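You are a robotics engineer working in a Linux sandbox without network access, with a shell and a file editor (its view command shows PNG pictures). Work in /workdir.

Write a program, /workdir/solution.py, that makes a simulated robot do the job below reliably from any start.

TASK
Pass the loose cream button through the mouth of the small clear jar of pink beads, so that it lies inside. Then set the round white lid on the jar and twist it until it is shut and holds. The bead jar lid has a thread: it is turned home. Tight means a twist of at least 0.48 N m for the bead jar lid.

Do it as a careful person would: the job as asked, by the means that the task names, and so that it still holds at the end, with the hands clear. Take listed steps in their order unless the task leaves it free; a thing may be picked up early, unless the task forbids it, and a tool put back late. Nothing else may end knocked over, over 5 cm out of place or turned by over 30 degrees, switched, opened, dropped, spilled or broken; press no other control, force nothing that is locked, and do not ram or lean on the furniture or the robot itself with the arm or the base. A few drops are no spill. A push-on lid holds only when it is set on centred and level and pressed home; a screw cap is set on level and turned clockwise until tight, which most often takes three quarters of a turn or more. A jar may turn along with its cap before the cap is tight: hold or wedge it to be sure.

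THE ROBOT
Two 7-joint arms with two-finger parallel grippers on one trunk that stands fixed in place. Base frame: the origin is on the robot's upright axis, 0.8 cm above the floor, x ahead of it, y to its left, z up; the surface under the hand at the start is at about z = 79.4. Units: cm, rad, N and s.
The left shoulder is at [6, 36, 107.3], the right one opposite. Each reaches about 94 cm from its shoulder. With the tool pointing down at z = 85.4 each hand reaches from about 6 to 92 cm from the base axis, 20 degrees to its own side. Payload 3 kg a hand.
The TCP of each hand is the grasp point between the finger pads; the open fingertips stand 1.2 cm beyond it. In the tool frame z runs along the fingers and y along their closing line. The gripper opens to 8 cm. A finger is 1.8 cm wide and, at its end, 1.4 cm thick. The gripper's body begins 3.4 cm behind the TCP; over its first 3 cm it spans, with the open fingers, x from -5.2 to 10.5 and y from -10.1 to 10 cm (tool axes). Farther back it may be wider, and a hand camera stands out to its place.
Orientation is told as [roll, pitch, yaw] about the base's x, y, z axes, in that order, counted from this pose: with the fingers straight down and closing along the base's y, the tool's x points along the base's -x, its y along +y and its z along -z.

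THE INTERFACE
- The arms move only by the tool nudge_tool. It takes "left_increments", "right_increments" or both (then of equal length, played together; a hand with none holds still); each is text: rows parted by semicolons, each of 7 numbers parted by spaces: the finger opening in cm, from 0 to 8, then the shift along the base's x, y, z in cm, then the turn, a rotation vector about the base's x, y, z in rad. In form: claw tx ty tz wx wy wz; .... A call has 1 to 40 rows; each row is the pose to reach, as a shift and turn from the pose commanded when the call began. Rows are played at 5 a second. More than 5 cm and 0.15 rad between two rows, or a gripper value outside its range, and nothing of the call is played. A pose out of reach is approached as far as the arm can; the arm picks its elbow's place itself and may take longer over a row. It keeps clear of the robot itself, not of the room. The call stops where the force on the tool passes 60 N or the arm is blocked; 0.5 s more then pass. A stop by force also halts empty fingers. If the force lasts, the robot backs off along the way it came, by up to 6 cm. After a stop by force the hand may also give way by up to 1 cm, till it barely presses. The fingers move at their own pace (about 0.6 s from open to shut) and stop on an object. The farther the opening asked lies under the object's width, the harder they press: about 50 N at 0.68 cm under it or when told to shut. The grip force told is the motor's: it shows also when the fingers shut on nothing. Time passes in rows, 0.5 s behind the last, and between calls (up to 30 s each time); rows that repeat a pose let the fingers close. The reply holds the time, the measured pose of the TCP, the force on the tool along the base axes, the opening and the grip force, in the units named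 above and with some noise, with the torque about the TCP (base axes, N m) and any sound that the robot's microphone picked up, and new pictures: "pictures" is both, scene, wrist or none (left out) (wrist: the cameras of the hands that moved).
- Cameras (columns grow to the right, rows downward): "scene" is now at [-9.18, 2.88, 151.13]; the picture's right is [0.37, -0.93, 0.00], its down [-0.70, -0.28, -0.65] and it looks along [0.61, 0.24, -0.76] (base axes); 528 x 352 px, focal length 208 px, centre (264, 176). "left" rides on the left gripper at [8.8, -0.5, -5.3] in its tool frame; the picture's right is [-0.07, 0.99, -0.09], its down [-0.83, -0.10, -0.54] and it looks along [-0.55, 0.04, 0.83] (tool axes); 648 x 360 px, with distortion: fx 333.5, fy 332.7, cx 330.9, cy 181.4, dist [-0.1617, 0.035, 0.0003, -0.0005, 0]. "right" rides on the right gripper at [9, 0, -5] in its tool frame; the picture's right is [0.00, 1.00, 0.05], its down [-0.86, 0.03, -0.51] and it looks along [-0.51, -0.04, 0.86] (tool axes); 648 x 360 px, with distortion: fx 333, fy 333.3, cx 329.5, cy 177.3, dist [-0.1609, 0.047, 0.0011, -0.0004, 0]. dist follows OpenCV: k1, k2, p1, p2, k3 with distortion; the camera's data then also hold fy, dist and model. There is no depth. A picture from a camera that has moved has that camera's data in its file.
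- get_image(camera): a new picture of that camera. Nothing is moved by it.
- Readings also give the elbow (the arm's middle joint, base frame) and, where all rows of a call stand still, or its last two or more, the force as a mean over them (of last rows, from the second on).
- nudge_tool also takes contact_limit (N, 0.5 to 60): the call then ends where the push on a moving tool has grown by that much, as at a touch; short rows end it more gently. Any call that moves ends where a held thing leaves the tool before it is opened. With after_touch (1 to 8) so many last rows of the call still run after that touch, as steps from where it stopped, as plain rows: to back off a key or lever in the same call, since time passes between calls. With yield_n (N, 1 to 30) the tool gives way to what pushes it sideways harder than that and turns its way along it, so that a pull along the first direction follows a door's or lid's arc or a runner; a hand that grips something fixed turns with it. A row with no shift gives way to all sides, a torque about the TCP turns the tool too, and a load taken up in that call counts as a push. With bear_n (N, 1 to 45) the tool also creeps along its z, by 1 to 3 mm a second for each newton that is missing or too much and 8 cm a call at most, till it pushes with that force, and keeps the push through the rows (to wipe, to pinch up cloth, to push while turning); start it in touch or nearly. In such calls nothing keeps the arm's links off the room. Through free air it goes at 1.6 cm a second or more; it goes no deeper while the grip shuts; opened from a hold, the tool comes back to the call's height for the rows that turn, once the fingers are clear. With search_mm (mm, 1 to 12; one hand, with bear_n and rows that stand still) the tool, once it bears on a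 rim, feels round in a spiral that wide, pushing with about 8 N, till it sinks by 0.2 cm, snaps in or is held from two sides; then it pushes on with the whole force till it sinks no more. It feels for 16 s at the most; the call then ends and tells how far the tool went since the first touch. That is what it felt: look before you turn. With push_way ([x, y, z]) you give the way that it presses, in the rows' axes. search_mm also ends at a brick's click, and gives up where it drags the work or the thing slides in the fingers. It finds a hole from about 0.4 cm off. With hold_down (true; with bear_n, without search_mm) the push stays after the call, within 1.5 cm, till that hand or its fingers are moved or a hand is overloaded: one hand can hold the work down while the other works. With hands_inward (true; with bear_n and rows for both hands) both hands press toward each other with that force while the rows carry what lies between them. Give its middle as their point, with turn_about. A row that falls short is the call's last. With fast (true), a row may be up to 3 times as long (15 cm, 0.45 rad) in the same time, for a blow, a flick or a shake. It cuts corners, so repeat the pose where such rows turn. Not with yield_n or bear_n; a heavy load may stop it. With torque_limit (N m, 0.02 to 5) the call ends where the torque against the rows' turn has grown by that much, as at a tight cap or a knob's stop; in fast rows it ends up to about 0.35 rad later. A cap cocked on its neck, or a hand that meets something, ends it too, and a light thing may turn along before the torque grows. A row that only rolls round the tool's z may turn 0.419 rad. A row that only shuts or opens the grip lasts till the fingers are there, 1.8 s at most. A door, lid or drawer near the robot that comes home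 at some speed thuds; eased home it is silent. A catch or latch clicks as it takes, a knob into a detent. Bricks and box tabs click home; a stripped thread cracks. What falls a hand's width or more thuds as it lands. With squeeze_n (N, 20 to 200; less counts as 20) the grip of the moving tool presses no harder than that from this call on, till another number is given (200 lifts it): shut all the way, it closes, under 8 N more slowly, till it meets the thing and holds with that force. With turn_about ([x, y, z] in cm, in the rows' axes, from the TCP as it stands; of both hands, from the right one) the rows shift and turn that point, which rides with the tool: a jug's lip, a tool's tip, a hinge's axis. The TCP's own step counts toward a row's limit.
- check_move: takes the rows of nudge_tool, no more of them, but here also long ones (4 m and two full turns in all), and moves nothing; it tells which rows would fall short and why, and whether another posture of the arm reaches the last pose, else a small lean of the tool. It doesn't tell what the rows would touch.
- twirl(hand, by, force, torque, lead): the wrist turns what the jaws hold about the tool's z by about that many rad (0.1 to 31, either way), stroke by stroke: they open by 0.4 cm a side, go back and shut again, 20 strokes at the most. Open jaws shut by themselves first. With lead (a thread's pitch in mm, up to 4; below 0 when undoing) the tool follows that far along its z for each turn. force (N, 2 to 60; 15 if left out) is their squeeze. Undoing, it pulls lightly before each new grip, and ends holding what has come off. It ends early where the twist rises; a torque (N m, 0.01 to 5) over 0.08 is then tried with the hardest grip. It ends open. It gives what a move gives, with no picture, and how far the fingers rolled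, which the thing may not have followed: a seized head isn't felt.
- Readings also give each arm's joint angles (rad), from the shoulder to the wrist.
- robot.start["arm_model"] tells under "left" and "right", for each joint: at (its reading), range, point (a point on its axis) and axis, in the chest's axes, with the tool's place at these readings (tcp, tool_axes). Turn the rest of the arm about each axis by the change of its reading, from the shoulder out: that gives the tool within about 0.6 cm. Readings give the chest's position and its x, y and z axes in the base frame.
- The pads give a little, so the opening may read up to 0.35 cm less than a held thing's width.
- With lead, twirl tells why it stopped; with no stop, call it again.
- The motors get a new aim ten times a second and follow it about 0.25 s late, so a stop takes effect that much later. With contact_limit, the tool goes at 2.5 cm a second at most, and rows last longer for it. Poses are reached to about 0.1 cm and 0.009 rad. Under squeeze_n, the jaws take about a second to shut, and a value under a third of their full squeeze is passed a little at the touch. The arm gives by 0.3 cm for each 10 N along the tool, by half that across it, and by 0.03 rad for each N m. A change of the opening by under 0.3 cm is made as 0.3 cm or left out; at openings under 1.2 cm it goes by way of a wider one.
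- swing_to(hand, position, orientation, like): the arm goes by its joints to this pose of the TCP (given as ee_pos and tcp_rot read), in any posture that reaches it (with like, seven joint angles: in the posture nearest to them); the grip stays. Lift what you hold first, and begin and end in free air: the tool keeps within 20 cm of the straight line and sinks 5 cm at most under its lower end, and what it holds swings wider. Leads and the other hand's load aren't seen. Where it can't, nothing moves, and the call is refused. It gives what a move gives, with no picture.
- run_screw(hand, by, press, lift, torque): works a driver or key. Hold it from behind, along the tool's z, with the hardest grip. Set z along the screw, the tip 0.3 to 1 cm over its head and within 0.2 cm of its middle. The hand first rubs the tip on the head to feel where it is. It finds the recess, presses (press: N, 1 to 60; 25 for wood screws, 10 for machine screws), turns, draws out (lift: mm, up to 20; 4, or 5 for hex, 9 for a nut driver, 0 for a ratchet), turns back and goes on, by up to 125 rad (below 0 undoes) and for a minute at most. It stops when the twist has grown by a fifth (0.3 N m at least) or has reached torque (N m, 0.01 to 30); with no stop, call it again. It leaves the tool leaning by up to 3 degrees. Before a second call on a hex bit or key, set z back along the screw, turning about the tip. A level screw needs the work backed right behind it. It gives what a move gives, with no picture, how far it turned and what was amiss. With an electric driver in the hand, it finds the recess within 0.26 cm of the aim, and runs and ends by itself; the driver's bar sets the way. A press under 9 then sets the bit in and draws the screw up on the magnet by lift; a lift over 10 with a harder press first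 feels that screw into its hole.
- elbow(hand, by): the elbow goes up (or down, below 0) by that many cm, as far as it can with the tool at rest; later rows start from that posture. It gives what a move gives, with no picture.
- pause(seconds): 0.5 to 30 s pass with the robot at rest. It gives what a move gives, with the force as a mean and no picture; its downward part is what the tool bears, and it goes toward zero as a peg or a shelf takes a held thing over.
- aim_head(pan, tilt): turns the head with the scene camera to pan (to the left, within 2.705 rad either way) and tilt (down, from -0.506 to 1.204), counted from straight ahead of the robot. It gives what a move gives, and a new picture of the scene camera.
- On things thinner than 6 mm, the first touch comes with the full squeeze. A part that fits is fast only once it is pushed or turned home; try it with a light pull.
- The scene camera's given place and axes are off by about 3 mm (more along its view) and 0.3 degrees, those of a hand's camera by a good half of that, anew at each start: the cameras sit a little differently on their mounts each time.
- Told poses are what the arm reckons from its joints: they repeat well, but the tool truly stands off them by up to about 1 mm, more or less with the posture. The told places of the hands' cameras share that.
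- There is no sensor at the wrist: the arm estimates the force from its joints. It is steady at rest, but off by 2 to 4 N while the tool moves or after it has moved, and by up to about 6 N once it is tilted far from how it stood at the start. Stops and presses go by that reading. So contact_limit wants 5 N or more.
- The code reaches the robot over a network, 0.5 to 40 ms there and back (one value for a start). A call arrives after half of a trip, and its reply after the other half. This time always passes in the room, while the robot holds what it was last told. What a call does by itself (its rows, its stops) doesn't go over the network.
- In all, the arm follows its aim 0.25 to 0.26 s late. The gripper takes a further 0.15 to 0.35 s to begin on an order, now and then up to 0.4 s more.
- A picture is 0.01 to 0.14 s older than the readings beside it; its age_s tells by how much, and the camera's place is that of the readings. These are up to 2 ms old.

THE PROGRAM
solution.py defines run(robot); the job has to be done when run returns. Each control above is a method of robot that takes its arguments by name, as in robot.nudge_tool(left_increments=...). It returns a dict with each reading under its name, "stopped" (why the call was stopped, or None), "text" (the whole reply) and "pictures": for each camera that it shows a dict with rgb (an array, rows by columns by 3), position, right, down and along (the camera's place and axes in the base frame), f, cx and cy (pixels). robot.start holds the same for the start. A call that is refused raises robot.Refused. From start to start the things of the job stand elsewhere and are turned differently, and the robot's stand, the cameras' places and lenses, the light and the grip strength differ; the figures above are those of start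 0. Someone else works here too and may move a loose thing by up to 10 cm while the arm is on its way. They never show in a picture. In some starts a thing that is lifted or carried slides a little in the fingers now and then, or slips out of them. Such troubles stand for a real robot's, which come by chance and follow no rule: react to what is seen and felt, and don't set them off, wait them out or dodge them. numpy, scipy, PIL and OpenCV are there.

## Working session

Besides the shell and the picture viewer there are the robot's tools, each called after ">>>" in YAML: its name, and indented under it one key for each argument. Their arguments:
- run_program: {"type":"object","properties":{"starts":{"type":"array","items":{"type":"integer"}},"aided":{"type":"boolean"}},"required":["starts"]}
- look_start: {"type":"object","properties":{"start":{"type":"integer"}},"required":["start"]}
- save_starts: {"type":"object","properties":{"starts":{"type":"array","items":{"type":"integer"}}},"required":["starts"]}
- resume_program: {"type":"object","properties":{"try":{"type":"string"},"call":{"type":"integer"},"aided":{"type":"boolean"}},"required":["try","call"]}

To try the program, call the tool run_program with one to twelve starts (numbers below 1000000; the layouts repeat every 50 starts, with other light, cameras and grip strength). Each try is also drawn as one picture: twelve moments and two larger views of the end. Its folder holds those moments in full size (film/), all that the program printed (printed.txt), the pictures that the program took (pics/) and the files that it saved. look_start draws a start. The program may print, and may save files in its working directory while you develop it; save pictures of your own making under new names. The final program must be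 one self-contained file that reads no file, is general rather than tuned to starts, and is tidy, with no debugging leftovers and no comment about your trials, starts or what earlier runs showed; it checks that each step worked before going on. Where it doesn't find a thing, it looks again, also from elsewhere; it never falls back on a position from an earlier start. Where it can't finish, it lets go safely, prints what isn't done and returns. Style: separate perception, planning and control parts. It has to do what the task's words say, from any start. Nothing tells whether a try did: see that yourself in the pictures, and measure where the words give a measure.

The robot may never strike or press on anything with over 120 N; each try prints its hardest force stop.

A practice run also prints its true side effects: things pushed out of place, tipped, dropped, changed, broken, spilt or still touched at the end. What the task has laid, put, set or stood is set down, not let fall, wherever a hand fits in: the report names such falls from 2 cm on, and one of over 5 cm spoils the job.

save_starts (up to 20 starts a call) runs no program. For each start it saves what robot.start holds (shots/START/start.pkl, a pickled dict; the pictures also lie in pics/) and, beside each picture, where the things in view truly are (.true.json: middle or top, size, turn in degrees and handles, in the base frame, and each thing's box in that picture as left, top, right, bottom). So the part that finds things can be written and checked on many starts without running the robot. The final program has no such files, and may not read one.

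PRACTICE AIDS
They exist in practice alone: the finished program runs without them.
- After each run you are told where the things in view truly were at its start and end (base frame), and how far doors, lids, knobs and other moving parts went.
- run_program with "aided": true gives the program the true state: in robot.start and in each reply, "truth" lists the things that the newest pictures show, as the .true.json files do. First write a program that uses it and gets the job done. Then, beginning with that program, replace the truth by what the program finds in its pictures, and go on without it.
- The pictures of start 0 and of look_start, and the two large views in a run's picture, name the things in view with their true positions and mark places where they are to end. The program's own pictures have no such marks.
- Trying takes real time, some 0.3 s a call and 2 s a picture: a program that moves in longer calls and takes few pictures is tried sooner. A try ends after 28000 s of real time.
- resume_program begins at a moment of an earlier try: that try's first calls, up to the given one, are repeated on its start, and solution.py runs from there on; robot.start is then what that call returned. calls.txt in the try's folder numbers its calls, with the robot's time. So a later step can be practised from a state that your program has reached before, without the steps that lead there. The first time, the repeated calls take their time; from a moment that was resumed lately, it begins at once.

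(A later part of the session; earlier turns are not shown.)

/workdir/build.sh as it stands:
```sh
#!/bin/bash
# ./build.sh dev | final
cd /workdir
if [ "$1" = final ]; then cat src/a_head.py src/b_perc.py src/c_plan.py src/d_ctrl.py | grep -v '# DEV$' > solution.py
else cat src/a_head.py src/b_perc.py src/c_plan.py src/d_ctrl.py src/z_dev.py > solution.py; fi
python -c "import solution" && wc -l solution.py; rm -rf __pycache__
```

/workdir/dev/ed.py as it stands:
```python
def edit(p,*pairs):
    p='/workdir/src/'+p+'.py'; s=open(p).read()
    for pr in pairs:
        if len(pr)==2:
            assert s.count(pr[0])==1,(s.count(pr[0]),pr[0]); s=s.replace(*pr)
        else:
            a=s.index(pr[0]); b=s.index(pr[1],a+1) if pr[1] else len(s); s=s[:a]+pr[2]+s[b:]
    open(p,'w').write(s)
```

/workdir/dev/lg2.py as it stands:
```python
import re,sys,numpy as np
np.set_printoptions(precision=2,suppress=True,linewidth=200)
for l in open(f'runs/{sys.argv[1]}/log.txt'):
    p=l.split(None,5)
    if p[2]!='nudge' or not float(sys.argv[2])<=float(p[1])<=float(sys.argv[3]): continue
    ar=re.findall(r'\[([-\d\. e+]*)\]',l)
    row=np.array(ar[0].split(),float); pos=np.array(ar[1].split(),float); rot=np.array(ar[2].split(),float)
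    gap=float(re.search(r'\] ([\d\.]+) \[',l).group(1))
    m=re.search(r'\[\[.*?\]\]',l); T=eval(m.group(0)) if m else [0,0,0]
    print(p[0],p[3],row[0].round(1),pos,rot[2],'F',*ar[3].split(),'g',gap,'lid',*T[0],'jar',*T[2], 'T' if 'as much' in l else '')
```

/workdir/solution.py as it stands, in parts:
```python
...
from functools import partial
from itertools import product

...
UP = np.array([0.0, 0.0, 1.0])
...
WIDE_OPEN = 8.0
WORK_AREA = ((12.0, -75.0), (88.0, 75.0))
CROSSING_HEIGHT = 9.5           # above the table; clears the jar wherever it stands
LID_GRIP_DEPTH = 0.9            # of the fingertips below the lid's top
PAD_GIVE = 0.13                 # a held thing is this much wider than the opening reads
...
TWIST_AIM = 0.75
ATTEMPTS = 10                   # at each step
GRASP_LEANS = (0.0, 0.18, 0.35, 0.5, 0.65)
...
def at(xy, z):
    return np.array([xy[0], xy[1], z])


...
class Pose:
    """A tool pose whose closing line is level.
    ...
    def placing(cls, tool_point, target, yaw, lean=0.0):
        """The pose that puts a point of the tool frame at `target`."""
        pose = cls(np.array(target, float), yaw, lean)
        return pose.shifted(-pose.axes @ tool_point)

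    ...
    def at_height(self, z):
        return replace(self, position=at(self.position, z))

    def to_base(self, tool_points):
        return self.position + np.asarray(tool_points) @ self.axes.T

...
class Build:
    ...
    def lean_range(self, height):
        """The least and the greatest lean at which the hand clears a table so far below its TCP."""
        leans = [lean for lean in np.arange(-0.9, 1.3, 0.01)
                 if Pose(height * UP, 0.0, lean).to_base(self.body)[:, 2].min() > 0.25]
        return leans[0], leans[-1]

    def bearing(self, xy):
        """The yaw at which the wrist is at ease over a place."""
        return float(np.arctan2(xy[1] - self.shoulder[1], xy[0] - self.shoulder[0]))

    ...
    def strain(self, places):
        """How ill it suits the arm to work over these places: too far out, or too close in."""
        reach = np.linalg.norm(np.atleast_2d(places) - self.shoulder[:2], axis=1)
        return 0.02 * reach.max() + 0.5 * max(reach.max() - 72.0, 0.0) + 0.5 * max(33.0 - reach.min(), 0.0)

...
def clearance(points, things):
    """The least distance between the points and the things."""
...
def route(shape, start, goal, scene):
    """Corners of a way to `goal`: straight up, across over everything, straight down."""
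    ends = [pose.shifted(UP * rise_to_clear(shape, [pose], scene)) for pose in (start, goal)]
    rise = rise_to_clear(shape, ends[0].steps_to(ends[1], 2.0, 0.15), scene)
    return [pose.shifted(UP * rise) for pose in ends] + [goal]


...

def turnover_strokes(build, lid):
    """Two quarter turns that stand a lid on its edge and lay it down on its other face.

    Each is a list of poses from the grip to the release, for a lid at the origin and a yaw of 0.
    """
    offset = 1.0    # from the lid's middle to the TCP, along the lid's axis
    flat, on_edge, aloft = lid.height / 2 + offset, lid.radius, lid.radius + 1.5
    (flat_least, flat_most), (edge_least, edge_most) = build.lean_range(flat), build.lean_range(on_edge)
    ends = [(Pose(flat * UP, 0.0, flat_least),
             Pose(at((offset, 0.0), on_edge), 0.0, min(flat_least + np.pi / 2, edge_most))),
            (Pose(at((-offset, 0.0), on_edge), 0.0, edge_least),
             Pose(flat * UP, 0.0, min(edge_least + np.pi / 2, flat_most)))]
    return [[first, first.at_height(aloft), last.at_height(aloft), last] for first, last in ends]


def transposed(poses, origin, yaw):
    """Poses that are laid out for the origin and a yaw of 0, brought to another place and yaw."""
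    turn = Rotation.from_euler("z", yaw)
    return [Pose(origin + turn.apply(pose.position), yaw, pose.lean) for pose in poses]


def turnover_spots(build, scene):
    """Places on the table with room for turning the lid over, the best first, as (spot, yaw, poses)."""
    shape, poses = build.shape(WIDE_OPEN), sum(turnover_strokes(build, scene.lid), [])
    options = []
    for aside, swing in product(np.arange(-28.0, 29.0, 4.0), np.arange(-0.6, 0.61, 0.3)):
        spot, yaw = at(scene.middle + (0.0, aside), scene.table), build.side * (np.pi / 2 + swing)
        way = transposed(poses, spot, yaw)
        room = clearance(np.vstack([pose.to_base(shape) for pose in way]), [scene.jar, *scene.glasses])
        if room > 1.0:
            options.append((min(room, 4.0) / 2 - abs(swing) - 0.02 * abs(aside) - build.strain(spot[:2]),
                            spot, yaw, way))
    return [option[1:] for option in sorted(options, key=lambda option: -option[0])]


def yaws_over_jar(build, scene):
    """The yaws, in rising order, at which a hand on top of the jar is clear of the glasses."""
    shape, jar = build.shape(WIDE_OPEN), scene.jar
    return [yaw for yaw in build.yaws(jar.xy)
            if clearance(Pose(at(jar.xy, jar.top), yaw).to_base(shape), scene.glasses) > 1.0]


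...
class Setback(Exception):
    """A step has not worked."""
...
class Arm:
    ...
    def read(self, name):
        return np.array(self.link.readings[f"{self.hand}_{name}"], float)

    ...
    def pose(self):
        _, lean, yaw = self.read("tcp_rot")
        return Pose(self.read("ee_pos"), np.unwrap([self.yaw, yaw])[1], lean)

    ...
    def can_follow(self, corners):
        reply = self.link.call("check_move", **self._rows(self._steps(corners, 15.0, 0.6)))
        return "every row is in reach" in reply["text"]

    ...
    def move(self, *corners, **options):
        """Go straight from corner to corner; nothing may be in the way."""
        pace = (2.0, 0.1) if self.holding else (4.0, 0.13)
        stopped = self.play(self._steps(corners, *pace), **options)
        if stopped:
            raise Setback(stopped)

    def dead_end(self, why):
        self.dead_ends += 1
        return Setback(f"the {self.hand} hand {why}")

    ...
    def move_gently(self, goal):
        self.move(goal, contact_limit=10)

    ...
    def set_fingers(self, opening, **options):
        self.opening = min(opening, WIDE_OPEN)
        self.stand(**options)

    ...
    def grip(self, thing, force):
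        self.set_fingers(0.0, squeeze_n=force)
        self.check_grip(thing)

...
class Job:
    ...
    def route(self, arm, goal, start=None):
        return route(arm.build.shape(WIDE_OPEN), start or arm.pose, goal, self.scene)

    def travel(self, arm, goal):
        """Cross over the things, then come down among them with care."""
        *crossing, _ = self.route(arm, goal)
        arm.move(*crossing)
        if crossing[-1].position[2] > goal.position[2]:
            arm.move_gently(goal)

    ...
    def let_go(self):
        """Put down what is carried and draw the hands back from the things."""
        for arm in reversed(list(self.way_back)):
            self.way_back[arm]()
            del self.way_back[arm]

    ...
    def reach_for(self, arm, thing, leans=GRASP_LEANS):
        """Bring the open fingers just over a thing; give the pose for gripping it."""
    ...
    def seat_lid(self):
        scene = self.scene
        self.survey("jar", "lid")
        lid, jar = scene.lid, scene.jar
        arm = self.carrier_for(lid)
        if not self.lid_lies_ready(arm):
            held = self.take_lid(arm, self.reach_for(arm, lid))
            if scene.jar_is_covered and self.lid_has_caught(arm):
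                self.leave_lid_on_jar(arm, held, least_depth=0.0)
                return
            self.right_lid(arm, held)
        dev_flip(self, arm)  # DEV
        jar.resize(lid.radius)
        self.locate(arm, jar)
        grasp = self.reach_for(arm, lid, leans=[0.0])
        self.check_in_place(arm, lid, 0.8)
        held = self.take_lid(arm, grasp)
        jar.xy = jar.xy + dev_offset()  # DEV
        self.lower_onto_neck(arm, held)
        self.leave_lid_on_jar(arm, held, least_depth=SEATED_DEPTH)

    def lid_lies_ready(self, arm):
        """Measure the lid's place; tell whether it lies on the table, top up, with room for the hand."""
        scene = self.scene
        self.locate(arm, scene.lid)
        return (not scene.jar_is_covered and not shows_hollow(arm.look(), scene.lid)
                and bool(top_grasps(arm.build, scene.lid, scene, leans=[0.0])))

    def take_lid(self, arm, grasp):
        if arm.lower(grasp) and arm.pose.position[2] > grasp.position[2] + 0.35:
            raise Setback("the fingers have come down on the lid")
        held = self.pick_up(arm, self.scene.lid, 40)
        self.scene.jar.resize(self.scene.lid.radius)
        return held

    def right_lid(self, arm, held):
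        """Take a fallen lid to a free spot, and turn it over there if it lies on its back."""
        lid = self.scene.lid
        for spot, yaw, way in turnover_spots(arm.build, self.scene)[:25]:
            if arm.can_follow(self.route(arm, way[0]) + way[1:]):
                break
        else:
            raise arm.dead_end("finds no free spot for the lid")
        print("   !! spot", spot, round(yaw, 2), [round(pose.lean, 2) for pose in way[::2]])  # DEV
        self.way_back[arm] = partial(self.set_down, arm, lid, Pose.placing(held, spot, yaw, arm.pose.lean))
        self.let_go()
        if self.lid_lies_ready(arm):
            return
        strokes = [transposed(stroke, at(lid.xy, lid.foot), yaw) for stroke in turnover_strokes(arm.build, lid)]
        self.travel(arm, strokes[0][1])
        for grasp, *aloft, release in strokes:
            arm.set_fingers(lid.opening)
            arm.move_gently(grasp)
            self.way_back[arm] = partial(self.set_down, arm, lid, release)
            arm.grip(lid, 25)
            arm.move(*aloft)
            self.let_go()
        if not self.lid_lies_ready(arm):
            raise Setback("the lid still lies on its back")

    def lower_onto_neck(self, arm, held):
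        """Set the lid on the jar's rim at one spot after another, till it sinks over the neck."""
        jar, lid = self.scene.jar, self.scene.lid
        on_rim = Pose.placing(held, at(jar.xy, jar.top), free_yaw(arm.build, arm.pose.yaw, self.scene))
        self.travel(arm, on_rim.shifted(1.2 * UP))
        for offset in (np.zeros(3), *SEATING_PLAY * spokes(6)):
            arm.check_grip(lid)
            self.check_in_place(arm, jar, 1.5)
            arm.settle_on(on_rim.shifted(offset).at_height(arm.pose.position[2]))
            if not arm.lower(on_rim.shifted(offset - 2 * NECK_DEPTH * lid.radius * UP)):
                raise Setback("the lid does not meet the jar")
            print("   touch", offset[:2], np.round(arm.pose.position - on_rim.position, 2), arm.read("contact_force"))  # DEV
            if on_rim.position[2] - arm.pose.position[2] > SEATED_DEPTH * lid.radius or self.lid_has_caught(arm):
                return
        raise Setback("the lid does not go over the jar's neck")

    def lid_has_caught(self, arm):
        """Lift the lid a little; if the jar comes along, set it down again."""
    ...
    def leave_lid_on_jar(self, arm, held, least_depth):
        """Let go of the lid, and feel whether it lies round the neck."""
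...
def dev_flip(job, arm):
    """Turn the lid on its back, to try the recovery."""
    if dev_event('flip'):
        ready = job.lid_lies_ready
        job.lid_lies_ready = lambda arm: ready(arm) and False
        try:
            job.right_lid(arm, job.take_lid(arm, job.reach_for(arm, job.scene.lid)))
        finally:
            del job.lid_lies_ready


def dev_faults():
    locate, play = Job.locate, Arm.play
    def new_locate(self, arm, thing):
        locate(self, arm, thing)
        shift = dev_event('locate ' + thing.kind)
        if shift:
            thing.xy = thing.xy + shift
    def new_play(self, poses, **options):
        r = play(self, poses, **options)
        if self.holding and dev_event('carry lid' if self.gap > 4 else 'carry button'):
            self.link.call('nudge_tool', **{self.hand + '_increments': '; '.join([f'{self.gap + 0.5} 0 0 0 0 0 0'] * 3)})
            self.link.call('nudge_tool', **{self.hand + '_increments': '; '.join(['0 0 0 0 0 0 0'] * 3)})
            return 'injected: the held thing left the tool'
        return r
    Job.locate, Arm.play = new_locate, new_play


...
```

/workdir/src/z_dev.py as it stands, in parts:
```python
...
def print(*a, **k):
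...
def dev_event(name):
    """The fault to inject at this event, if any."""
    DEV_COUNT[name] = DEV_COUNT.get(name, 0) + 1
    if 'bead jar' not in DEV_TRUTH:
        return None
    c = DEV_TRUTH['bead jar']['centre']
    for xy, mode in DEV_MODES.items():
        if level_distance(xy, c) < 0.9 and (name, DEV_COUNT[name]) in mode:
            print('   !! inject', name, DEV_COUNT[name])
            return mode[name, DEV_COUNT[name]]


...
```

>>> resume_program:
  try: "035_start135"
  call: 164
  aided: true

```text
start 135: the program ran to its end; ended at 211 s after 12 calls; force stops 0; side effects: none; picture: runs/036_start135/film.png
truly, at the start (base frame, cm): button middle [62.4, 28.1, 69.9], turned -103.0 degrees; bead jar top [48.9, 8.4, 70.1], turned 104.0 degrees; bead jar middle [48.9, 8.4, 72.7], turned 104.0 degrees; tumbler middle [55.6, 44.7, 74.2], turned 113.0 degrees; bead jar lid middle [63.2, -4.9, 70.2], turned -66.0 degrees; garden stamp case middle [74.2, 43.7, 70.2], turned -84.0 degrees; garden stamp case spine middle [73.4, 50.8, 70.0], turned to 90.0 degrees (shut 0.0, open 90.0); round greeting stamp middle [79.0, -32.5, 70.4], turned 95.0 degrees; stamp positioner lid middle [78.7, -33.9, 70.8], turned to -0.0 degrees (shut 0.0, open 174.0); stamp positioner middle [79.5, -33.9, 70.2], turned -85.0 degrees; month stamp case spine middle [89.3, -0.2, 70.9], turned to -0.0 degrees (shut 0.0, open 90.0); garden stamp case sleeve middle [72.6, 57.7, 69.9], turned to -0.0 degrees (shut 0.0, open 5.0); garden stamp case lid middle [72.6, 58.1, 70.1], turned to 90.0 degrees (shut 0.0, open 90.0); grid paper pad middle [81.3, 7.7, 70.1], turned -85.0 degrees; sailboat stamp middle [87.9, 5.9, 71.2], turned 54.0 degrees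; season stamp sheet middle [92.9, 4.7, 71.3], turned 54.0 degrees
truly, at the end (base frame, cm): button middle [49.2, 8.4, 72.7], turned -130.0 degrees; bead jar top [48.9, 8.4, 70.1], turned 104.0 degrees; bead jar middle [48.9, 8.4, 72.7], turned 104.0 degrees; bead jar lid middle [64.7, -8.9, 70.2], turned -67.0 degrees; grid paper pad middle [81.3, 7.7, 70.1], turned -85.0 degrees; round greeting stamp middle [79.0, -32.5, 70.4], turned 95.0 degrees; month stamp case spine middle [89.3, -0.2, 70.9], turned to -0.0 degrees (shut 0.0, open 90.0); stamp positioner lid middle [78.7, -33.9, 70.8], turned to -0.0 degrees (shut 0.0, open 174.0); stamp positioner middle [79.5, -33.9, 70.2], turned -85.0 degrees; craft mat middle [89.9, 6.5, 69.8], turned -85.0 degrees; season stamp sheet middle [92.9, 4.7, 71.3], turned 54.0 degrees; month stamp sheet middle [92.9, 4.7, 70.5], turned -126.0 degrees; cardstock liner middle [92.9, 4.7, 70.3], turned -126.0 degrees; month stamp case middle [93.0, 4.8, 71.3], turned 54.0 degrees; month stamp case lid middle [93.2, 5.1, 70.5], turned to -0.0 degrees (shut 0.0, open 90.0); tea stamp case lid middle [87.5, 21.1, 71.4], turned to -0.0 degrees (shut 0.0, open 90.0)
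truly, parts that move: garden stamp case spine turns from 0 (shut) to 90 (open) degrees: 90 at the start, 90 to 90 on the way, 90 at the end; stamp positioner lid turns from 0 (shut) to 174 (open) degrees: -0 at the start, -0 to -0 on the way, -0 at the end; month stamp case spine turns from 0 (shut) to 90 (open) degrees: -0 at the start, -0 to -0 on the way, -0 at the end; garden stamp case sleeve turns from 0 (shut) to 5 (open) degrees: -0 at the start, -0 to -0 on the way, -0 at the end; garden stamp case lid turns from 0 (shut) to 90 (open) degrees: 90 at the start, 90 to 90 on the way, 90 at the end; month stamp case sleeve turns from 0 (shut) to 5 (open) degrees: 0 at the start, 0 to 0 on the way, 0 at the end; tea stamp case lid turns from 0 (shut) to 90 (open) degrees: -0 at the start, -0 to -0 on the way, -0 at the end; tea stamp case sleeve turns from 0 (shut) to 5 (open) degrees: -0 at the start, -0 to -0 on the way, -0 at the end
start 205.1 4.73 38.2 [63.13 -4.84 71.21] in hand [-0.03 -0.09  1.01] [69.7, 70.8]
step 205.9 4.73 38.8 [63.14 -4.85 73.07] in hand [-0.02 -0.07  0.97] [71.6, 72.7]
step 206.6 4.73 38.7 [63.07 -4.85 74.79] in hand [ 0.   -0.06  0.99] [73.3, 74.4]
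step 207.5 4.73 38.3 [63.15 -4.81 76.78] in hand [-0.05 -0.02  0.98] [75.3, 76.4]
step 208.2 4.73 38.2 [63.11 -4.8  78.51] in hand [-0.08 -0.05  1.01] [77.0, 78.1]
step 208.9 4.73 38.3 [63.18 -4.95 80.43] in hand [ 0.01 -0.06  0.93] [78.9, 80.0]
step 209.6 4.73 38.2 [63.06 -6.57 80.37] in hand [-0.02 -0.05  0.97] [78.9, 80.0]
step 210.3 4.73 38.5 [63.1  -8.53 80.46] in hand [-0.1  -0.03  0.96] [78.9, 80.1]
   !! 211.2 ['heard: thud', 'stopped in row 1 (right hand): the held thing left the tool; the commanded pose is now the measured one']
step 211.2 3.95 0.1 [ 63.12 -10.42  80.36] in hand [-2.2   0.38 10.15] [69.7, 70.8]
stopped stopped in row 1 (right hand): the held thing left the tool; the commanded pose is now the measured one
```

```bash
cd /workdir; awk '$1>=236 && $1<=247 || $1>=333 && $1<=339 || $1>=427 && $1<=446' runs/035_start135/log.txt | sed -E 's/ +/ /g' | python -c "
import sys,re
for l in sys.stdin:
    a,b=l.split('->'); p=re.findall(r'\[[^\[\]]*\]',b)
    print(a.split()[0],p[0],p[1],p[2],b.split(']')[3].split()[0],p[4], 'T' if 'asked' in b else '')
"; python - <<'E'
import json,glob
f=glob.glob('/workdir/shots/1/pics/*scene*.true.json')[0]
d=json.load(open(f)); d=d if isinstance(d,list) else d['things']
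print([x for x in d if x['name']=='bead jar lid'])
E
```

```text
236 [57.73 -9.52 73.52] [ 0. -0.5 -1.57] [-0.9 3.3 1.1] 6.58 [57.8, -9.6, 70.2] 
237 [57.77 -9.64 71.21] [ 0. -0.5 -1.57] [-0.5 1.8 1.2] 6.58 [57.8, -9.6, 70.2] 
238 [57.77 -9.59 71.21] [ 0. -0.5 -1.57] [-0.9 2.8 2.7] 4.73 [57.8, -9.6, 70.2] 
239 [ 57.82 -10.6 73.67] [ 0. 1.03 -1.57] [-3.5 0.3 -1.2] 4.73 [57.9, -9.7, 73.6] 
240 [ 57.84 -10.63 73.67] [ 0. 1.02 -1.57] [-3.3 0.1 -1.5] 4.73 [57.9, -9.7, 73.6] 
241 [ 57.81 -10.61 72.15] [ 0. 1.03 -1.57] [-3.8 -0.1 -1.4] 4.73 [57.8, -9.7, 72.1] T
242 [ 57.8 -10.6 72.14] [ 0. 1.03 -1.57] [-4.2 0.9 -0.2] 4.82 [57.8, -9.7, 72.1] 
243 [ 57.8 -10.6 72.14] [ 0. 1.03 -1.57] [-4.4 0.9 -0.1] 5.12 [57.8, -9.9, 72.1] 
244 [ 57.8 -10.6 72.14] [ 0. 1.03 -1.57] [-4.3 0.7 0. ] 5.52 [58.2, -7.3, 70.9] 
245 [ 57.8 -10.6 72.14] [ 0. 1.03 -1.57] [-4.2 0.8 -0.1] 6.64 [57.5, -7.4, 70.2] 
246 [57.74 -8.58 72.14] [ 0. -0.57 -1.57] [-0.3 2.3 1.5] 6.64 [57.5, -7.4, 70.2] 
247 [57.74 -8.6 72.14] [ 0. -0.57 -1.57] [-0.1 1.9 1.6] 3.86 [57.8, -7.2, 70.3] 
333 [57.83 -9.55 71.27] [ 0.01 -0.5 -1.57] [0.4 0.7 1.8] 6.64 [57.8, -9.6, 70.2] 
334 [57.83 -9.54 71.28] [ 0.01 -0.51 -1.57] [-0.1 0.8 1.2] 4.73 [57.8, -9.6, 70.3] 
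335 [ 57.79 -10.53 73.62] [-0.01 1.03 -1.58] [-2.4 0.2 -3.3] 4.73 [57.8, -9.6, 73.6] 
336 [ 57.79 -10.56 73.64] [-0.01 1.03 -1.58] [-2.4 0.2 -2.9] 4.73 [57.8, -9.6, 73.6] 
337 [ 57.77 -10.62 72.18] [ 0.01 1.03 -1.57] [-2.1 -0.9 -0.6] 4.73 [57.8, -9.6, 72.1] T
338 [ 57.76 -10.61 72.18] [ 0.01 1.03 -1.57] [-2.3 -0.7 -0.8] 4.82 [57.9, -6.8, 70.2] 
339 [ 57.76 -10.61 72.18] [ 0.01 1.03 -1.56] [-2.2 -0.9 -1. ] 5.12 [57.9, -6.8, 70.2] 
427 [57.91 -9.63 80.67] [ 0.01 -0.5 -1.57] [0.7 0.1 0.5] 5.49 [57.9, -9.6, 70.3] 
428 [57.83 -9.65 73.5 ] [-0.01 -0.5 -1.57] [-0.1 0.7 0.4] 5.49 [57.9, -9.6, 70.3] 
429 [57.84 -9.66 73.55] [-0.01 -0.5 -1.57] [-0.6 0.2 1.3] 6.58 [57.9, -9.6, 70.3] 
430 [57.82 -9.61 71.28] [-0.01 -0.5 -1.58] [-0.7 2.7 1.8] 6.58 [57.9, -9.6, 70.3] 
431 [57.82 -9.57 71.23] [-0. -0.5 -1.58] [-0.5 0.8 0.5] 4.73 [57.8, -9.7, 70.3] 
432 [ 57.82 -10.59 73.64] [ 0.01 1.03 -1.57] [-2.3 0.5 -2.6] 4.73 [57.9, -9.7, 73.6] 
433 [ 57.82 -10.59 73.65] [ 0.01 1.03 -1.57] [-1.8 1.5 -3.1] 4.73 [57.9, -9.7, 73.6] 
434 [ 57.87 -10.7 72.19] [ 0.01 1.03 -1.56] [-1.8 -1.3 -1.5] 4.73 [57.9, -9.8, 72.1] T
435 [ 57.84 -10.61 72.18] [ 0.01 1.03 -1.56] [-1.6 -0.5 -0.8] 4.82 [57.9, -9.8, 72.1] 
436 [ 57.84 -10.61 72.18] [ 0.01 1.03 -1.56] [-1.7 -0.6 -0.8] 5.12 [58.0, -9.8, 72.1] 
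437 [ 57.84 -10.61 72.18] [ 0.01 1.03 -1.56] [-1.7 -0.6 -0.8] 5.52 [58.0, -9.8, 72.1] 
438 [ 57.84 -10.61 72.18] [ 0.01 1.03 -1.56] [-1.7 -0.6 -0.9] 6.64 [58.0, -9.8, 72.1] 
439 [57.91 -8.67 72.17] [ 0.01 -0.57 -1.58] [0.8 1.6 0.6] 6.64 [58.0, -9.8, 72.1] 
440 [57.93 -8.65 72.15] [ 0.01 -0.57 -1.58] [-0.5 2.7 1.9] 4.76 [57.9, -9.8, 72.1] 
441 [57.88 -9.61 73.65] [ 0. 0.9 -1.56] [-1. -0.7 -2.6] 4.76 [57.9, -9.7, 72.5] 
442 [57.87 -9.64 73.62] [ 0. 0.9 -1.57] [-2. -0.9 -2.5] 4.76 [57.9, -9.7, 72.5] 
443 [57.82 -9.63 71.58] [ 0. 0.9 -1.57] [-0.5 0.2 -1.6] 4.76 [57.8, -9.7, 70.4] T
444 [57.81 -9.62 71.59] [ 0. 0.9 -1.57] [-0.6 -0.5 -1.7] 4.82 [57.8, -9.5, 70.3] 
445 [57.81 -9.62 71.59] [ 0. 0.9 -1.57] [-0.6 -0.5 -1.7] 5.1 [57.8, -9.5, 70.2] 
446 [57.81 -9.62 71.59] [ 0. 0.9 -1.57] [-0.4 -0.4 -1.6] 5.52 [57.8, -9.5, 70.2] 
[{'name': 'bead jar lid', 'centre': [58.7, -20.1, 71.4], 'size': [4.9, 4.9, 1.1], 'yaw': -87.0, 'tilt': 0, 'foot_top_z': [70.9, 72.0], 'box': [279, 209, 290, 219]}]
```

```bash
cd /workdir && cp -r src src_bak_035 && python - <<'E'
exec(open('/workdir/dev/ed.py').read())
edit('a_head',("ATTEMPTS = 10                   # at each step","ATTEMPTS = 20                   # at each step"),
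 ("WORK_AREA = ((12.0, -75.0), (88.0, 75.0))\n","WORK_AREA = ((12.0, -75.0), (88.0, 75.0))\nBARE_STRIP = (6.0, 28.0)        # half the depth and width of the table's bare part\n"))
edit('c_plan',("def turnover_strokes(build, lid):","def yaws_over_jar(build, scene):",'''def turnover_strokes(build, lid):
    """Two quarter turns that stand a lid on its edge and lay it down on its other face.

    Each is a list of poses from the grip to the release, for a lid at the origin and a yaw of 0.
    """
    along, across = 1.0, 0.35   # from the lid's middle to the TCP, by the lid's axis
    flat, on_edge, aloft = lid.height / 2 + along, lid.radius, lid.radius + 1.5
    flat_least, flat_most = build.lean_range(flat)
    edge_least, edge_most = build.lean_range(on_edge)[0], build.lean_range(on_edge + across)[1]
    ends = [(Pose(at((-across, 0.0), flat), 0.0, flat_least),
             Pose(at((along, 0.0), on_edge + across), 0.0, min(flat_least + np.pi / 2, edge_most))),
            (Pose(at((-along, 0.0), on_edge), 0.0, edge_least),
             Pose(flat * UP, 0.0, min(edge_least + np.pi / 2, flat_most)))]
    return [[first, first.at_height(aloft), last.at_height(aloft), last] for first, last in ends]


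def transposed(poses, origin, yaw):
    """Poses that are laid out for the origin and a yaw of 0, brought to another place and yaw."""
    turn = Rotation.from_euler("z", yaw)
    return [Pose(origin + turn.apply(pose.position), yaw, pose.lean) for pose in poses]


def bare_spots(scene):
    return [scene.middle + (0.0, aside) for aside in np.arange(4.0 - BARE_STRIP[1], BARE_STRIP[1], 4.0)]


def turnovers(build, scene, spots):
    """Ways of turning the lid over at these spots, the best first, as (spot, strokes)."""
    shape, pattern = build.shape(WIDE_OPEN), turnover_strokes(build, scene.lid)
    options = []
    for spot, swing in product(spots, np.arange(-0.6, 0.61, 0.3)):
        strokes = [transposed(poses, at(spot, scene.table), build.side * (np.pi / 2 + swing)) for poses in pattern]
        room = clearance(np.vstack([pose.to_base(shape) for pose in chain(*strokes)]), [scene.jar, *scene.glasses])
        off_middle = np.abs(spot - scene.middle)
        if room > 1.0 and all(off_middle < BARE_STRIP):
            merit = min(room, 4.0) / 2 - abs(swing) - 0.02 * off_middle[1] - build.strain(spot)
            options.append((merit, spot, strokes))
    return [option[1:] for option in sorted(options, key=lambda option: -option[0])]


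'''))
edit('a_head',("from itertools import product","from itertools import chain, product"))
edit('d_ctrl',("        if not self.lid_lies_ready(arm):\n            held = self.take_lid(arm, self.reach_for(arm, lid))","        dev_flip(self, arm)  # DEV",'''        ready = self.lid_lies_ready(arm)
        if not ready and not self.plan_turnover(arm, [lid.xy]):
            held = self.take_lid(arm, self.reach_for(arm, lid))
            if scene.jar_is_covered and self.lid_has_caught(arm):
                self.leave_lid_on_jar(arm, held, least_depth=0.0)
                return
            self.lay_lid_aside(arm, held)
            ready = self.lid_lies_ready(arm)
        if not ready:
            self.turn_lid_over(arm)
'''),
("    def right_lid(self, arm, held):","    def lower_onto_neck(self, arm, held):",'''    def plan_turnover(self, arm, spots):
        """The best of these spots for turning the lid over, and the strokes there; None if none will do."""
        for spot, strokes in turnovers(arm.build, self.scene, spots)[:25]:
            first, *others = chain(*strokes)
            if arm.can_follow(self.route(arm, first) + others):
                return spot, strokes
        return None

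    def lay_lid_aside(self, arm, held):
        """Take the lid to a spot with room for any work on it."""
        plan = self.plan_turnover(arm, bare_spots(self.scene))
        if not plan:
            raise arm.dead_end("finds no free spot for the lid")
        spot = at(plan[0], self.scene.table)
        print("   !! aside", spot)  # DEV
        place = Pose.placing(held, spot, arm.build.bearing(spot), arm.pose.lean)
        self.way_back[arm] = partial(self.set_down, arm, self.scene.lid, place)
        self.let_go()

    def turn_lid_over(self, arm):
        """Right a lid that has fallen on its back."""
        lid = self.scene.lid
        plan = self.plan_turnover(arm, [lid.xy])
        if not plan:
            raise arm.dead_end("has no room to turn the lid over")
        _, strokes = plan
        print("   !! turn over", lid.xy, round(strokes[0][0].yaw, 2), [round(s[k].lean, 2) for s in strokes for k in (0, 3)])  # DEV
        self.travel(arm, strokes[0][1])
        for grasp, *aloft, release in strokes:
            arm.set_fingers(lid.opening)
            arm.move_gently(grasp)
            self.way_back[arm] = arm.ease_open
            arm.grip(lid, 25)
            self.way_back[arm] = partial(self.set_down, arm, lid, release)
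            arm.move(*aloft)
            self.let_go()
        if not self.lid_lies_ready(arm):
            raise Setback("the lid still lies on its back")

'''))
edit('z_dev',("        ready = job.lid_lies_ready","def dev_faults",'''        job.lay_lid_aside(arm, job.take_lid(arm, job.reach_for(arm, job.scene.lid)))
        job.lid_lies_ready(arm)
        job.turn_lid_over(arm)


'''))
E
./build.sh dev; tail -5 runs/030_start55/solution.py
```

```text
1583 solution.py


dev_wrap()
dev_faults()
DEV_MODES.update({(46.7,-10.3):{('flip',1):1}, (53.9,1.4):{('offset',1):(0.3,0.1),('carry lid',3):1}})
```

```bash
cd /workdir && sed -i 's/if level_distance(xy, c) < 0.9 and/if (xy is None or level_distance(xy, c) < 0.9) and/' src/z_dev.py && ./build.sh dev && echo "DEV_MODES.update({None:{('flip',1):1}})" >> solution.py
```

```text
1583 solution.py
```

>>> run_program:
  starts: [135,157,162,169]
  aided: true

```text
start 135: the program ran to its end; ended at 461 s after 319 calls; force stops 0; side effects: none; picture: runs/037_start135/film.png
truly, at the start (base frame, cm): button middle [62.4, 28.1, 69.9], turned -103.0 degrees; bead jar top [48.9, 8.4, 70.1], turned 104.0 degrees; bead jar middle [48.9, 8.4, 72.7], turned 104.0 degrees; tumbler middle [55.6, 44.7, 74.2], turned 113.0 degrees; bead jar lid middle [63.2, -4.9, 70.2], turned -66.0 degrees; garden stamp case middle [74.2, 43.7, 70.2], turned -84.0 degrees; garden stamp case spine middle [73.4, 50.8, 70.0], turned to 90.0 degrees (shut 0.0, open 90.0); round greeting stamp middle [79.0, -32.5, 70.4], turned 95.0 degrees; stamp positioner lid middle [78.7, -33.9, 70.8], turned to -0.0 degrees (shut 0.0, open 174.0); stamp positioner middle [79.5, -33.9, 70.2], turned -85.0 degrees; month stamp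 case spine middle [89.3, -0.2, 70.9], turned to -0.0 degrees (shut 0.0, open 90.0); garden stamp case sleeve middle [72.6, 57.7, 69.9], turned to -0.0 degrees (shut 0.0, open 5.0); garden stamp case lid middle [72.6, 58.1, 70.1], turned to 90.0 degrees (shut 0.0, open 90.0); grid paper pad middle [81.3, 7.7, 70.1], turned -85.0 degrees; sailboat stamp middle [87.9, 5.9, 71.2], turned 54.0 degrees; season stamp sheet middle [92.9, 4.7, 71.3], turned 54.0 degrees
truly, at the end (base frame, cm): button middle [48.4, 8.7, 72.7], turned -41.0 degrees; bead jar top [49.0, 8.6, 70.1], turned 101.0 degrees; bead jar middle [49.0, 8.6, 72.7], turned 101.0 degrees
truly, parts that move: garden stamp case spine turns from 0 (shut) to 90 (open) degrees: 90 at the start, 90 to 90 on the way, 90 at the end; stamp positioner lid turns from 0 (shut) to 174 (open) degrees: -0 at the start, -0 to -0 on the way, -0 at the end; month stamp case spine turns from 0 (shut) to 90 (open) degrees: -0 at the start, -0 to -0 on the way, -0 at the end; garden stamp case sleeve turns from 0 (shut) to 5 (open) degrees: -0 at the start, -0 to -0 on the way, -0 at the end; garden stamp case lid turns from 0 (shut) to 90 (open) degrees: 90 at the start, 90 to 90 on the way, 90 at the end; month stamp case sleeve turns from 0 (shut) to 5 (open) degrees: 0 at the start, 0 to 0 on the way, 0 at the end; tea stamp case lid turns from 0 (shut) to 90 (open) degrees: -0 at the start, -0 to -0 on the way, -0 at the end; tea stamp case sleeve turns from 0 (shut) to 5 (open) degrees: -0 at the start, -0 to -0 on the way, -0 at the end
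   !! inject flip 1
   !! aside [57.8  -9.58 69.7 ]
   !! turn over [57.77 -9.5 ] -1.57 [-0.5, 1.07, -0.57, 0.9]
Setback in setting the lid on the jar: the lid still lies on its back
   !! turn over [57.77 -9.62] -1.57 [-0.5, 1.07, -0.57, 0.9]
The lid is tightened with 0.77 N m.
The job is done.

start 157: the program ran to its end; ended at 602 s after 418 calls; force stops 0; side effects: none; picture: runs/037_start157/film.png
truly, at the start (base frame, cm): bead jar top [60.9, 15.3, 72.8], turned -38.0 degrees; bead jar middle [60.9, 15.3, 75.6], turned -38.0 degrees; tumbler middle [49.4, 33.0, 76.9], turned -170.0 degrees; bead jar lid middle [59.0, -19.3, 73.0], turned -126.0 degrees; garden stamp case middle [76.8, 36.4, 73.0], turned -88.0 degrees; garden stamp case spine middle [76.5, 43.7, 72.7], turned to 90.0 degrees (shut 0.0, open 90.0); garden stamp case sleeve middle [76.3, 51.0, 72.7], turned to -0.0 degrees (shut 0.0, open 5.0); garden stamp case lid middle [76.3, 51.5, 72.9], turned to 90.0 degrees (shut 0.0, open 90.0); grid paper pad middle [81.3, -1.6, 72.8], turned -90.0 degrees; month stamp case spine middle [88.9, -10.5, 73.7], turned to -0.0 degrees (shut 0.0, open 90.0); sailboat stamp middle [88.0, -4.0, 74.0], turned 49.0 degrees
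truly, at the end (base frame, cm): button middle [61.2, 15.1, 75.5], turned -109.0 degrees; bead jar top [60.7, 14.9, 72.8], turned -34.0 degrees; bead jar middle [60.7, 14.9, 75.6], turned -34.0 degrees
truly, parts that move: garden stamp case spine turns from 0 (shut) to 90 (open) degrees: 90 at the start, 90 to 90 on the way, 90 at the end; garden stamp case sleeve turns from 0 (shut) to 5 (open) degrees: -0 at the start, -0 to -0 on the way, -0 at the end; garden stamp case lid turns from 0 (shut) to 90 (open) degrees: 90 at the start, 90 to 90 on the way, 90 at the end; month stamp case spine turns from 0 (shut) to 90 (open) degrees: -0 at the start, -0 to -0 on the way, -0 at the end; red ink pad lid turns from 0 (shut) to 118 (open) degrees: -0 at the start, -0 to -0 on the way, -0 at the end; tea stamp case spine turns from 0 (shut) to 90 (open) degrees: -0 at the start, -0 to -0 on the way, -0 at the end; tea stamp case sleeve turns from 0 (shut) to 5 (open) degrees: -0 at the start, -0 to -0 on the way, -0 at the end; tea stamp case lid turns from 0 (shut) to 90 (open) degrees: -0 at the start, -0 to -0 on the way, -0 at the end
Setback in putting the button into the jar: the button does not show where the hand expects it
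   !! inject flip 1
   !! aside [54.51 -7.69 72.47]
   !! turn over [54.41 -7.71] -1.57 [-0.5, 1.07, -0.59, 0.9]
Setback in setting the lid on the jar: the lid still lies on its back
   !! aside [ 54.51 -15.69  72.47]
   !! turn over [ 54.52 -15.7 ] 1.27 [-0.51, 1.06, -0.6, 0.9]
Setback in setting the lid on the jar: the lid is not between the fingers (they are 0.00 cm apart)
   !! turn over [ 53.45 -19.2 ] 0.97 [-0.51, 1.06, -0.6, 0.9]
   !! 373.9 ['stopped in row 10 (left hand): the held thing left the tool; the commanded pose is now the measured one']
Setback in setting the lid on the jar: stopped in row 10 (left hand): the held thing left the tool; the commanded pose is now the measured one
The lid is tightened with 0.87 N m.
The job is done.

start 162: the program ran to its end; ended at 486 s after 337 calls; force stops 0; side effects: none; picture: runs/037_start162/film.png
truly, at the start (base frame, cm): button middle [54.1, 29.2, 73.2], turned -11.0 degrees; bead jar top [49.1, 11.4, 73.4], turned -2.0 degrees; bead jar middle [49.1, 11.4, 76.2], turned -2.0 degrees; bead jar lid middle [56.2, -14.0, 73.6], turned -72.0 degrees; round greeting stamp middle [81.7, -32.0, 73.7], turned 95.0 degrees; stamp positioner lid middle [81.5, -33.5, 74.1], turned to -0.0 degrees (shut 0.0, open 174.0)
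truly, at the end (base frame, cm): button middle [49.4, 12.0, 76.0], turned 46.0 degrees; bead jar top [49.3, 11.5, 73.4], turned -10.0 degrees; bead jar middle [49.3, 11.5, 76.2], turned -10.0 degrees
truly, parts that move: stamp positioner lid turns from 0 (shut) to 174 (open) degrees: -0 at the start, -0 to -0 on the way, -0 at the end; tea stamp case sleeve turns from 0 (shut) to 5 (open) degrees: -0 at the start, -0 to -0 on the way, -0 at the end; tea stamp case lid turns from 0 (shut) to 90 (open) degrees: -0 at the start, -0 to -0 on the way, -0 at the end; tea stamp case spine turns from 0 (shut) to 90 (open) degrees: -0 at the start, -0 to -0 on the way, -0 at the end; month stamp case spine turns from 0 (shut) to 90 (open) degrees: -0 at the start, -0 to -0 on the way, -0 at the end; garden stamp case spine turns from 0 (shut) to 90 (open) degrees: 90 at the start, 90 to 90 on the way, 90 at the end; garden stamp case sleeve turns from 0 (shut) to 5 (open) degrees: -0 at the start, -0 to -0 on the way, -0 at the end; garden stamp case lid turns from 0 (shut) to 90 (open) degrees: 90 at the start, 90 to 90 on the way, 90 at the end
   !! inject flip 1
   !! aside [ 52.92 -11.1   73.04]
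   !! turn over [ 52.98 -11.11] -1.87 [-0.51, 1.06, -0.61, 0.9]
Setback in setting the lid on the jar: the lid is not between the fingers (they are 0.00 cm apart)
   !! turn over [ 52.29 -13.83] -1.57 [-0.51, 1.06, -0.61, 0.9]
   !! clings
   !! clings
Setback in turning the lid home: stopped in row 1 (right hand): the force on the tool changed by as much as was asked; the commanded pose now lies on the row's line, as far along as the tool got
The lid is tightened with 0.81 N m.
The job is done.

start 169: the program ran to its end; ended at 397 s after 279 calls; force stops 0; side effects: none; picture: runs/037_start169/film.png
truly, at the start (base frame, cm): button middle [56.1, 20.5, 78.2], turned -134.0 degrees; bead jar top [49.2, -15.5, 78.4], turned -7.0 degrees; bead jar middle [49.2, -15.5, 81.4], turned -7.0 degrees; bead jar lid middle [61.1, -13.2, 78.6], turned -121.0 degrees; tumbler middle [59.8, 37.0, 83.0], turned -93.0 degrees
truly, at the end (base frame, cm): button middle [49.9, -15.9, 81.2], turned -54.0 degrees; bead jar top [49.4, -15.7, 78.4], turned -14.0 degrees; bead jar middle [49.4, -15.7, 81.4], turned -14.0 degrees; tumbler middle [59.8, 37.0, 83.0], turned -93.0 degrees
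truly, parts that move: red ink pad lid turns from 0 (shut) to 118 (open) degrees: -0 at the start, -0 to -0 on the way, -0 at the end; stamp positioner lid turns from 0 (shut) to 174 (open) degrees: -0 at the start, -0 to -0 on the way, -0 at the end; month stamp case spine turns from 0 (shut) to 90 (open) degrees: -0 at the start, -0 to -0 on the way, -0 at the end; tea stamp case sleeve turns from 0 (shut) to 5 (open) degrees: -0 at the start, -0 to -0 on the way, -0 at the end; tea stamp case lid turns from 0 (shut) to 90 (open) degrees: -0 at the start, -0 to -0 on the way, -0 at the end; tea stamp case spine turns from 0 (shut) to 90 (open) degrees: -0 at the start, -0 to -0 on the way, -0 at the end; garden stamp case spine turns from 0 (shut) to 90 (open) degrees: 90 at the start, 90 to 90 on the way, 90 at the end; month stamp case lid turns from 0 (shut) to 90 (open) degrees: -0 at the start, -0 to -0 on the way, -0 at the end
   !! 89.5 ['stopped in row 6 (left hand): the held thing left the tool; the commanded pose is now the measured one']
Setback in putting the button into the jar: stopped in row 6 (left hand): the held thing left the tool; the commanded pose is now the measured one
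   !! inject flip 1
   !! aside [55.47  9.24 78.05]
   !! turn over [54.71 10.03] -1.87 [-0.48, 1.09, -0.58, 0.91]
Setback in setting the lid on the jar: the right hand falls short of its goal
   !! clings
The lid is tightened with 0.78 N m.
The job is done.
```

```bash
cd /workdir; grep -n -B4 -A6 'clings' runs/037_start162/dev.txt | cut -c1-140 | head -30; n=$(grep -n "bear_n" runs/037_start162/log.txt | head -1 | cut -d' ' -f2); python dev/lg2.py 037_start162 $n $(python -c "print($n+50)") | cut -c1-120 | head -36; grep -n 'out of reach' runs/037_start169/log.txt | cut -c1-700
```

```text
43-   ok: setting the lid on the jar 301.9
44-   locate lid err [-0.02  0.02] dia 5.17 [5.1, 5.1, 1.2] z 78.87 80.03 [78.8, 80.0] [-0.25 -0.03]
45-   stroke [-0.04  0.02 -0.15] [ 0.9  0.9 13.3]
46-   shift lid ['0.075', '0.263', '0.361'] [-0.12  0.58  0.  ]
47:   !! clings
48-   shift lid ['0.200', '0.028', '0.149'] [-0.12  0.59 -0.  ]
49-   stroke [ 0.03  0.02 -0.15] [ 0.4  1.7 14.1]
50-   shift lid ['0.316', '0.219', '0.054'] [-0.12  0.58  0.  ]
51:   !! clings
52-Setback in turning the lid home: stopped in row 1 (right hand): the force on the tool changed by as much as was asked; the commanded pose
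53-   locate lid err [0.01 0.05] dia 5.2 [5.1, 5.1, 1.2] z 78.57 79.73 [78.5, 79.7] [-0.25 -0.03]
54-   lid below rim 0.81 0.312
55-   ok: turning the lid home 385.6
56-   locate lid err [-0.08 -0.02] dia 5.18 [5.1, 5.1, 1.2] z 78.58 79.74 [78.5, 79.7] [-0.25 -0.03]
57-   plan 1.88 right [-1.57  1.22  0.45 77.03 -1.57 -0.87  0.33 80.01]
217 r 0.0 [49.36 11.51 80.17] 0.4 F 1.3 2. 15.4 g 4.97 lid 49.3 11.5 79.3 jar 49.3 11.5 76.2 
218 r 0.0 [49.06 11.33 80.15] 0.2 F 0.9 0.9 13.3 g 4.97 lid 49.0 11.3 79.2 jar 49.0 11.3 76.2 
219 r 5.0 [49.08 11.32 80.18] 0.2 F 0.4 0.7 -0.1 g 5.02 lid 49.1 11.3 79.3 jar 49.1 11.3 76.2 
220 r 5.4 [49.08 11.32 80.18] 0.2 F 0.4 0.7 -0.2 g 5.42 lid 49.1 11.1 79.3 jar 49.1 11.1 76.2 
221 r 5.8 [49.08 11.32 80.18] 0.2 F 0.4 0.8 -0.2 g 5.72 lid 49.2 11.0 79.3 jar 49.2 11.0 76.2 
224 r 6.9 [49.08 11.32 80.18] 0.2 F 0.5 0.9 -0.2 g 6.91 lid 49.3 10.4 79.3 jar 49.3 10.4 76.2 
227 r 0.0 [49.08 11.32 80.18] 0.2 F 0.4 0.9 -0.2 g 4.99 lid 49.1 11.3 79.3 jar 49.1 11.3 76.2 
228 r 5.0 [49.08 11.34 80.18] 0.2 F 0.4 0.8 0.1 g 5.08 lid 49.1 11.4 79.3 jar 49.1 11.4 76.2 
229 r 5.4 [49.08 11.34 80.18] 0.2 F 0.5 0.8 0. g 5.38 lid 49.1 11.5 79.3 jar 49.1 11.5 76.2 
230 r 5.8 [49.08 11.34 80.17] 0.2 F 0.4 0.9 -0.1 g 5.78 lid 49.1 11.6 79.3 jar 49.1 11.6 76.2 
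231 r 5.8 [48.88 11.11 78.89] 0.2 F -0.2 0.7 0.2 g 5.78 lid 49.1 11.5 79.3 jar 49.1 11.5 76.2 
232 r 5.8 [49.06 11.42 80.22] 0.2 F -0.7 0.7 -0.3 g 5.78 lid 49.1 11.5 79.3 jar 49.1 11.5 76.2 
235 r 7.0 [49.07 11.42 80.22] 0.2 F -0.7 0.7 -0.4 g 6.98 lid 49.1 11.5 79.3 jar 49.1 11.5 76.2 
238 r 7.0 [49.05 11.39 81.28] 0.2 F -0.2 1.3 -0.6 g 6.98 lid 49.1 11.5 79.3 jar 49.1 11.5 76.2 
239 r 7.0 [49.05 11.37 81.23] 0.2 F -0.3 1. -0.4 g 6.98 lid 49.1 11.5 79.3 jar 49.1 11.5 76.2 
240 r 7.0 [49.18 11.33 83.73] 2.41 F 0.4 1. 1.3 g 6.98 lid 49.1 11.5 79.3 jar 49.1 11.5 76.2 
241 r 7.0 [49.19 11.3  80.15] 2.4 F 0.2 1.8 0.5 g 6.98 lid 49.1 11.5 79.3 jar 49.1 11.5 76.2 
242 r 0.0 [49.18 11.3  80.16] 2.4 F 0.1 1.8 0.4 g 4.93 lid 49.0 11.4 79.3 jar 49.0 11.4 76.2 
243 r 0.0 [49.32 11.55 80.03] 0.4 F -2.5 1.3 16.1 g 4.93 lid 49.5 11.6 79.1 jar 49.5 11.6 76.2 
244 r 0.0 [49.21 11.32 80.01] 0.2 F 0.4 1.7 14.1 g 4.93 lid 49.4 11.4 79.1 jar 49.4 11.4 76.2 
245 r 5.0 [49.23 11.32 80.05] 0.2 F 0.2 0.2 0.6 g 5.0 lid 49.4 11.3 79.1 jar 49.4 11.3 76.2 
246 r 5.3 [49.23 11.32 80.05] 0.2 F 0.2 0.3 0.5 g 5.29 lid 49.4 11.5 79.1 jar 49.4 11.5 76.2 
247 r 5.7 [49.23 11.32 80.05] 0.2 F 0.1 0.3 0.5 g 5.71 lid 49.4 11.7 79.1 jar 49.4 11.7 76.2 
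250 r 6.9 [49.23 11.32 80.05] 0.2 F 0.1 0.3 0.5 g 6.89 lid 49.3 12.3 79.1 jar 49.3 12.3 76.2 
253 r 0.0 [49.24 11.34 80.05] 0.2 F 0. 0.4 3.1 g 4.97 lid 49.4 11.4 79.1 jar 49.4 11.4 76.2 
254 r 5.0 [49.23 11.33 80.04] 0.2 F 0.4 0.2 0.4 g 5.02 lid 49.4 11.3 79.1 jar 49.4 11.3 76.2 
255 r 5.4 [49.23 11.33 80.04] 0.2 F 0.3 0.1 0.2 g 5.33 lid 49.3 11.5 79.1 jar 49.3 11.5 76.2 
256 r 5.8 [49.23 11.33 80.04] 0.2 F 0.3 0.2 0.2 g 5.72 lid 49.3 11.7 79.1 jar 49.3 11.7 76.2 
79:121 172.9 nudge r 14 [ 6.05  1.84 -1.79  0.01 -0.35 -0.24 -1.75]  -> [54.6  10.51 89.03] [ 0.01 -0.45 -1.78] [2.1 0.7 1.1] 6.03 [ 1.5   1.71 -1.83  1.14  1.41  1.98  2.07]  [[54.7, 10.0, 78.6], [49.5, -16.1, 81.3], [49.2, -15.5, 81.4]] ['right hand out of reach, approached as far as the arm can: row 14 (row 14: joint 2, 7 at its end (1 is at the shoulder); short by 0.1 cm and 0.087 rad)']
```

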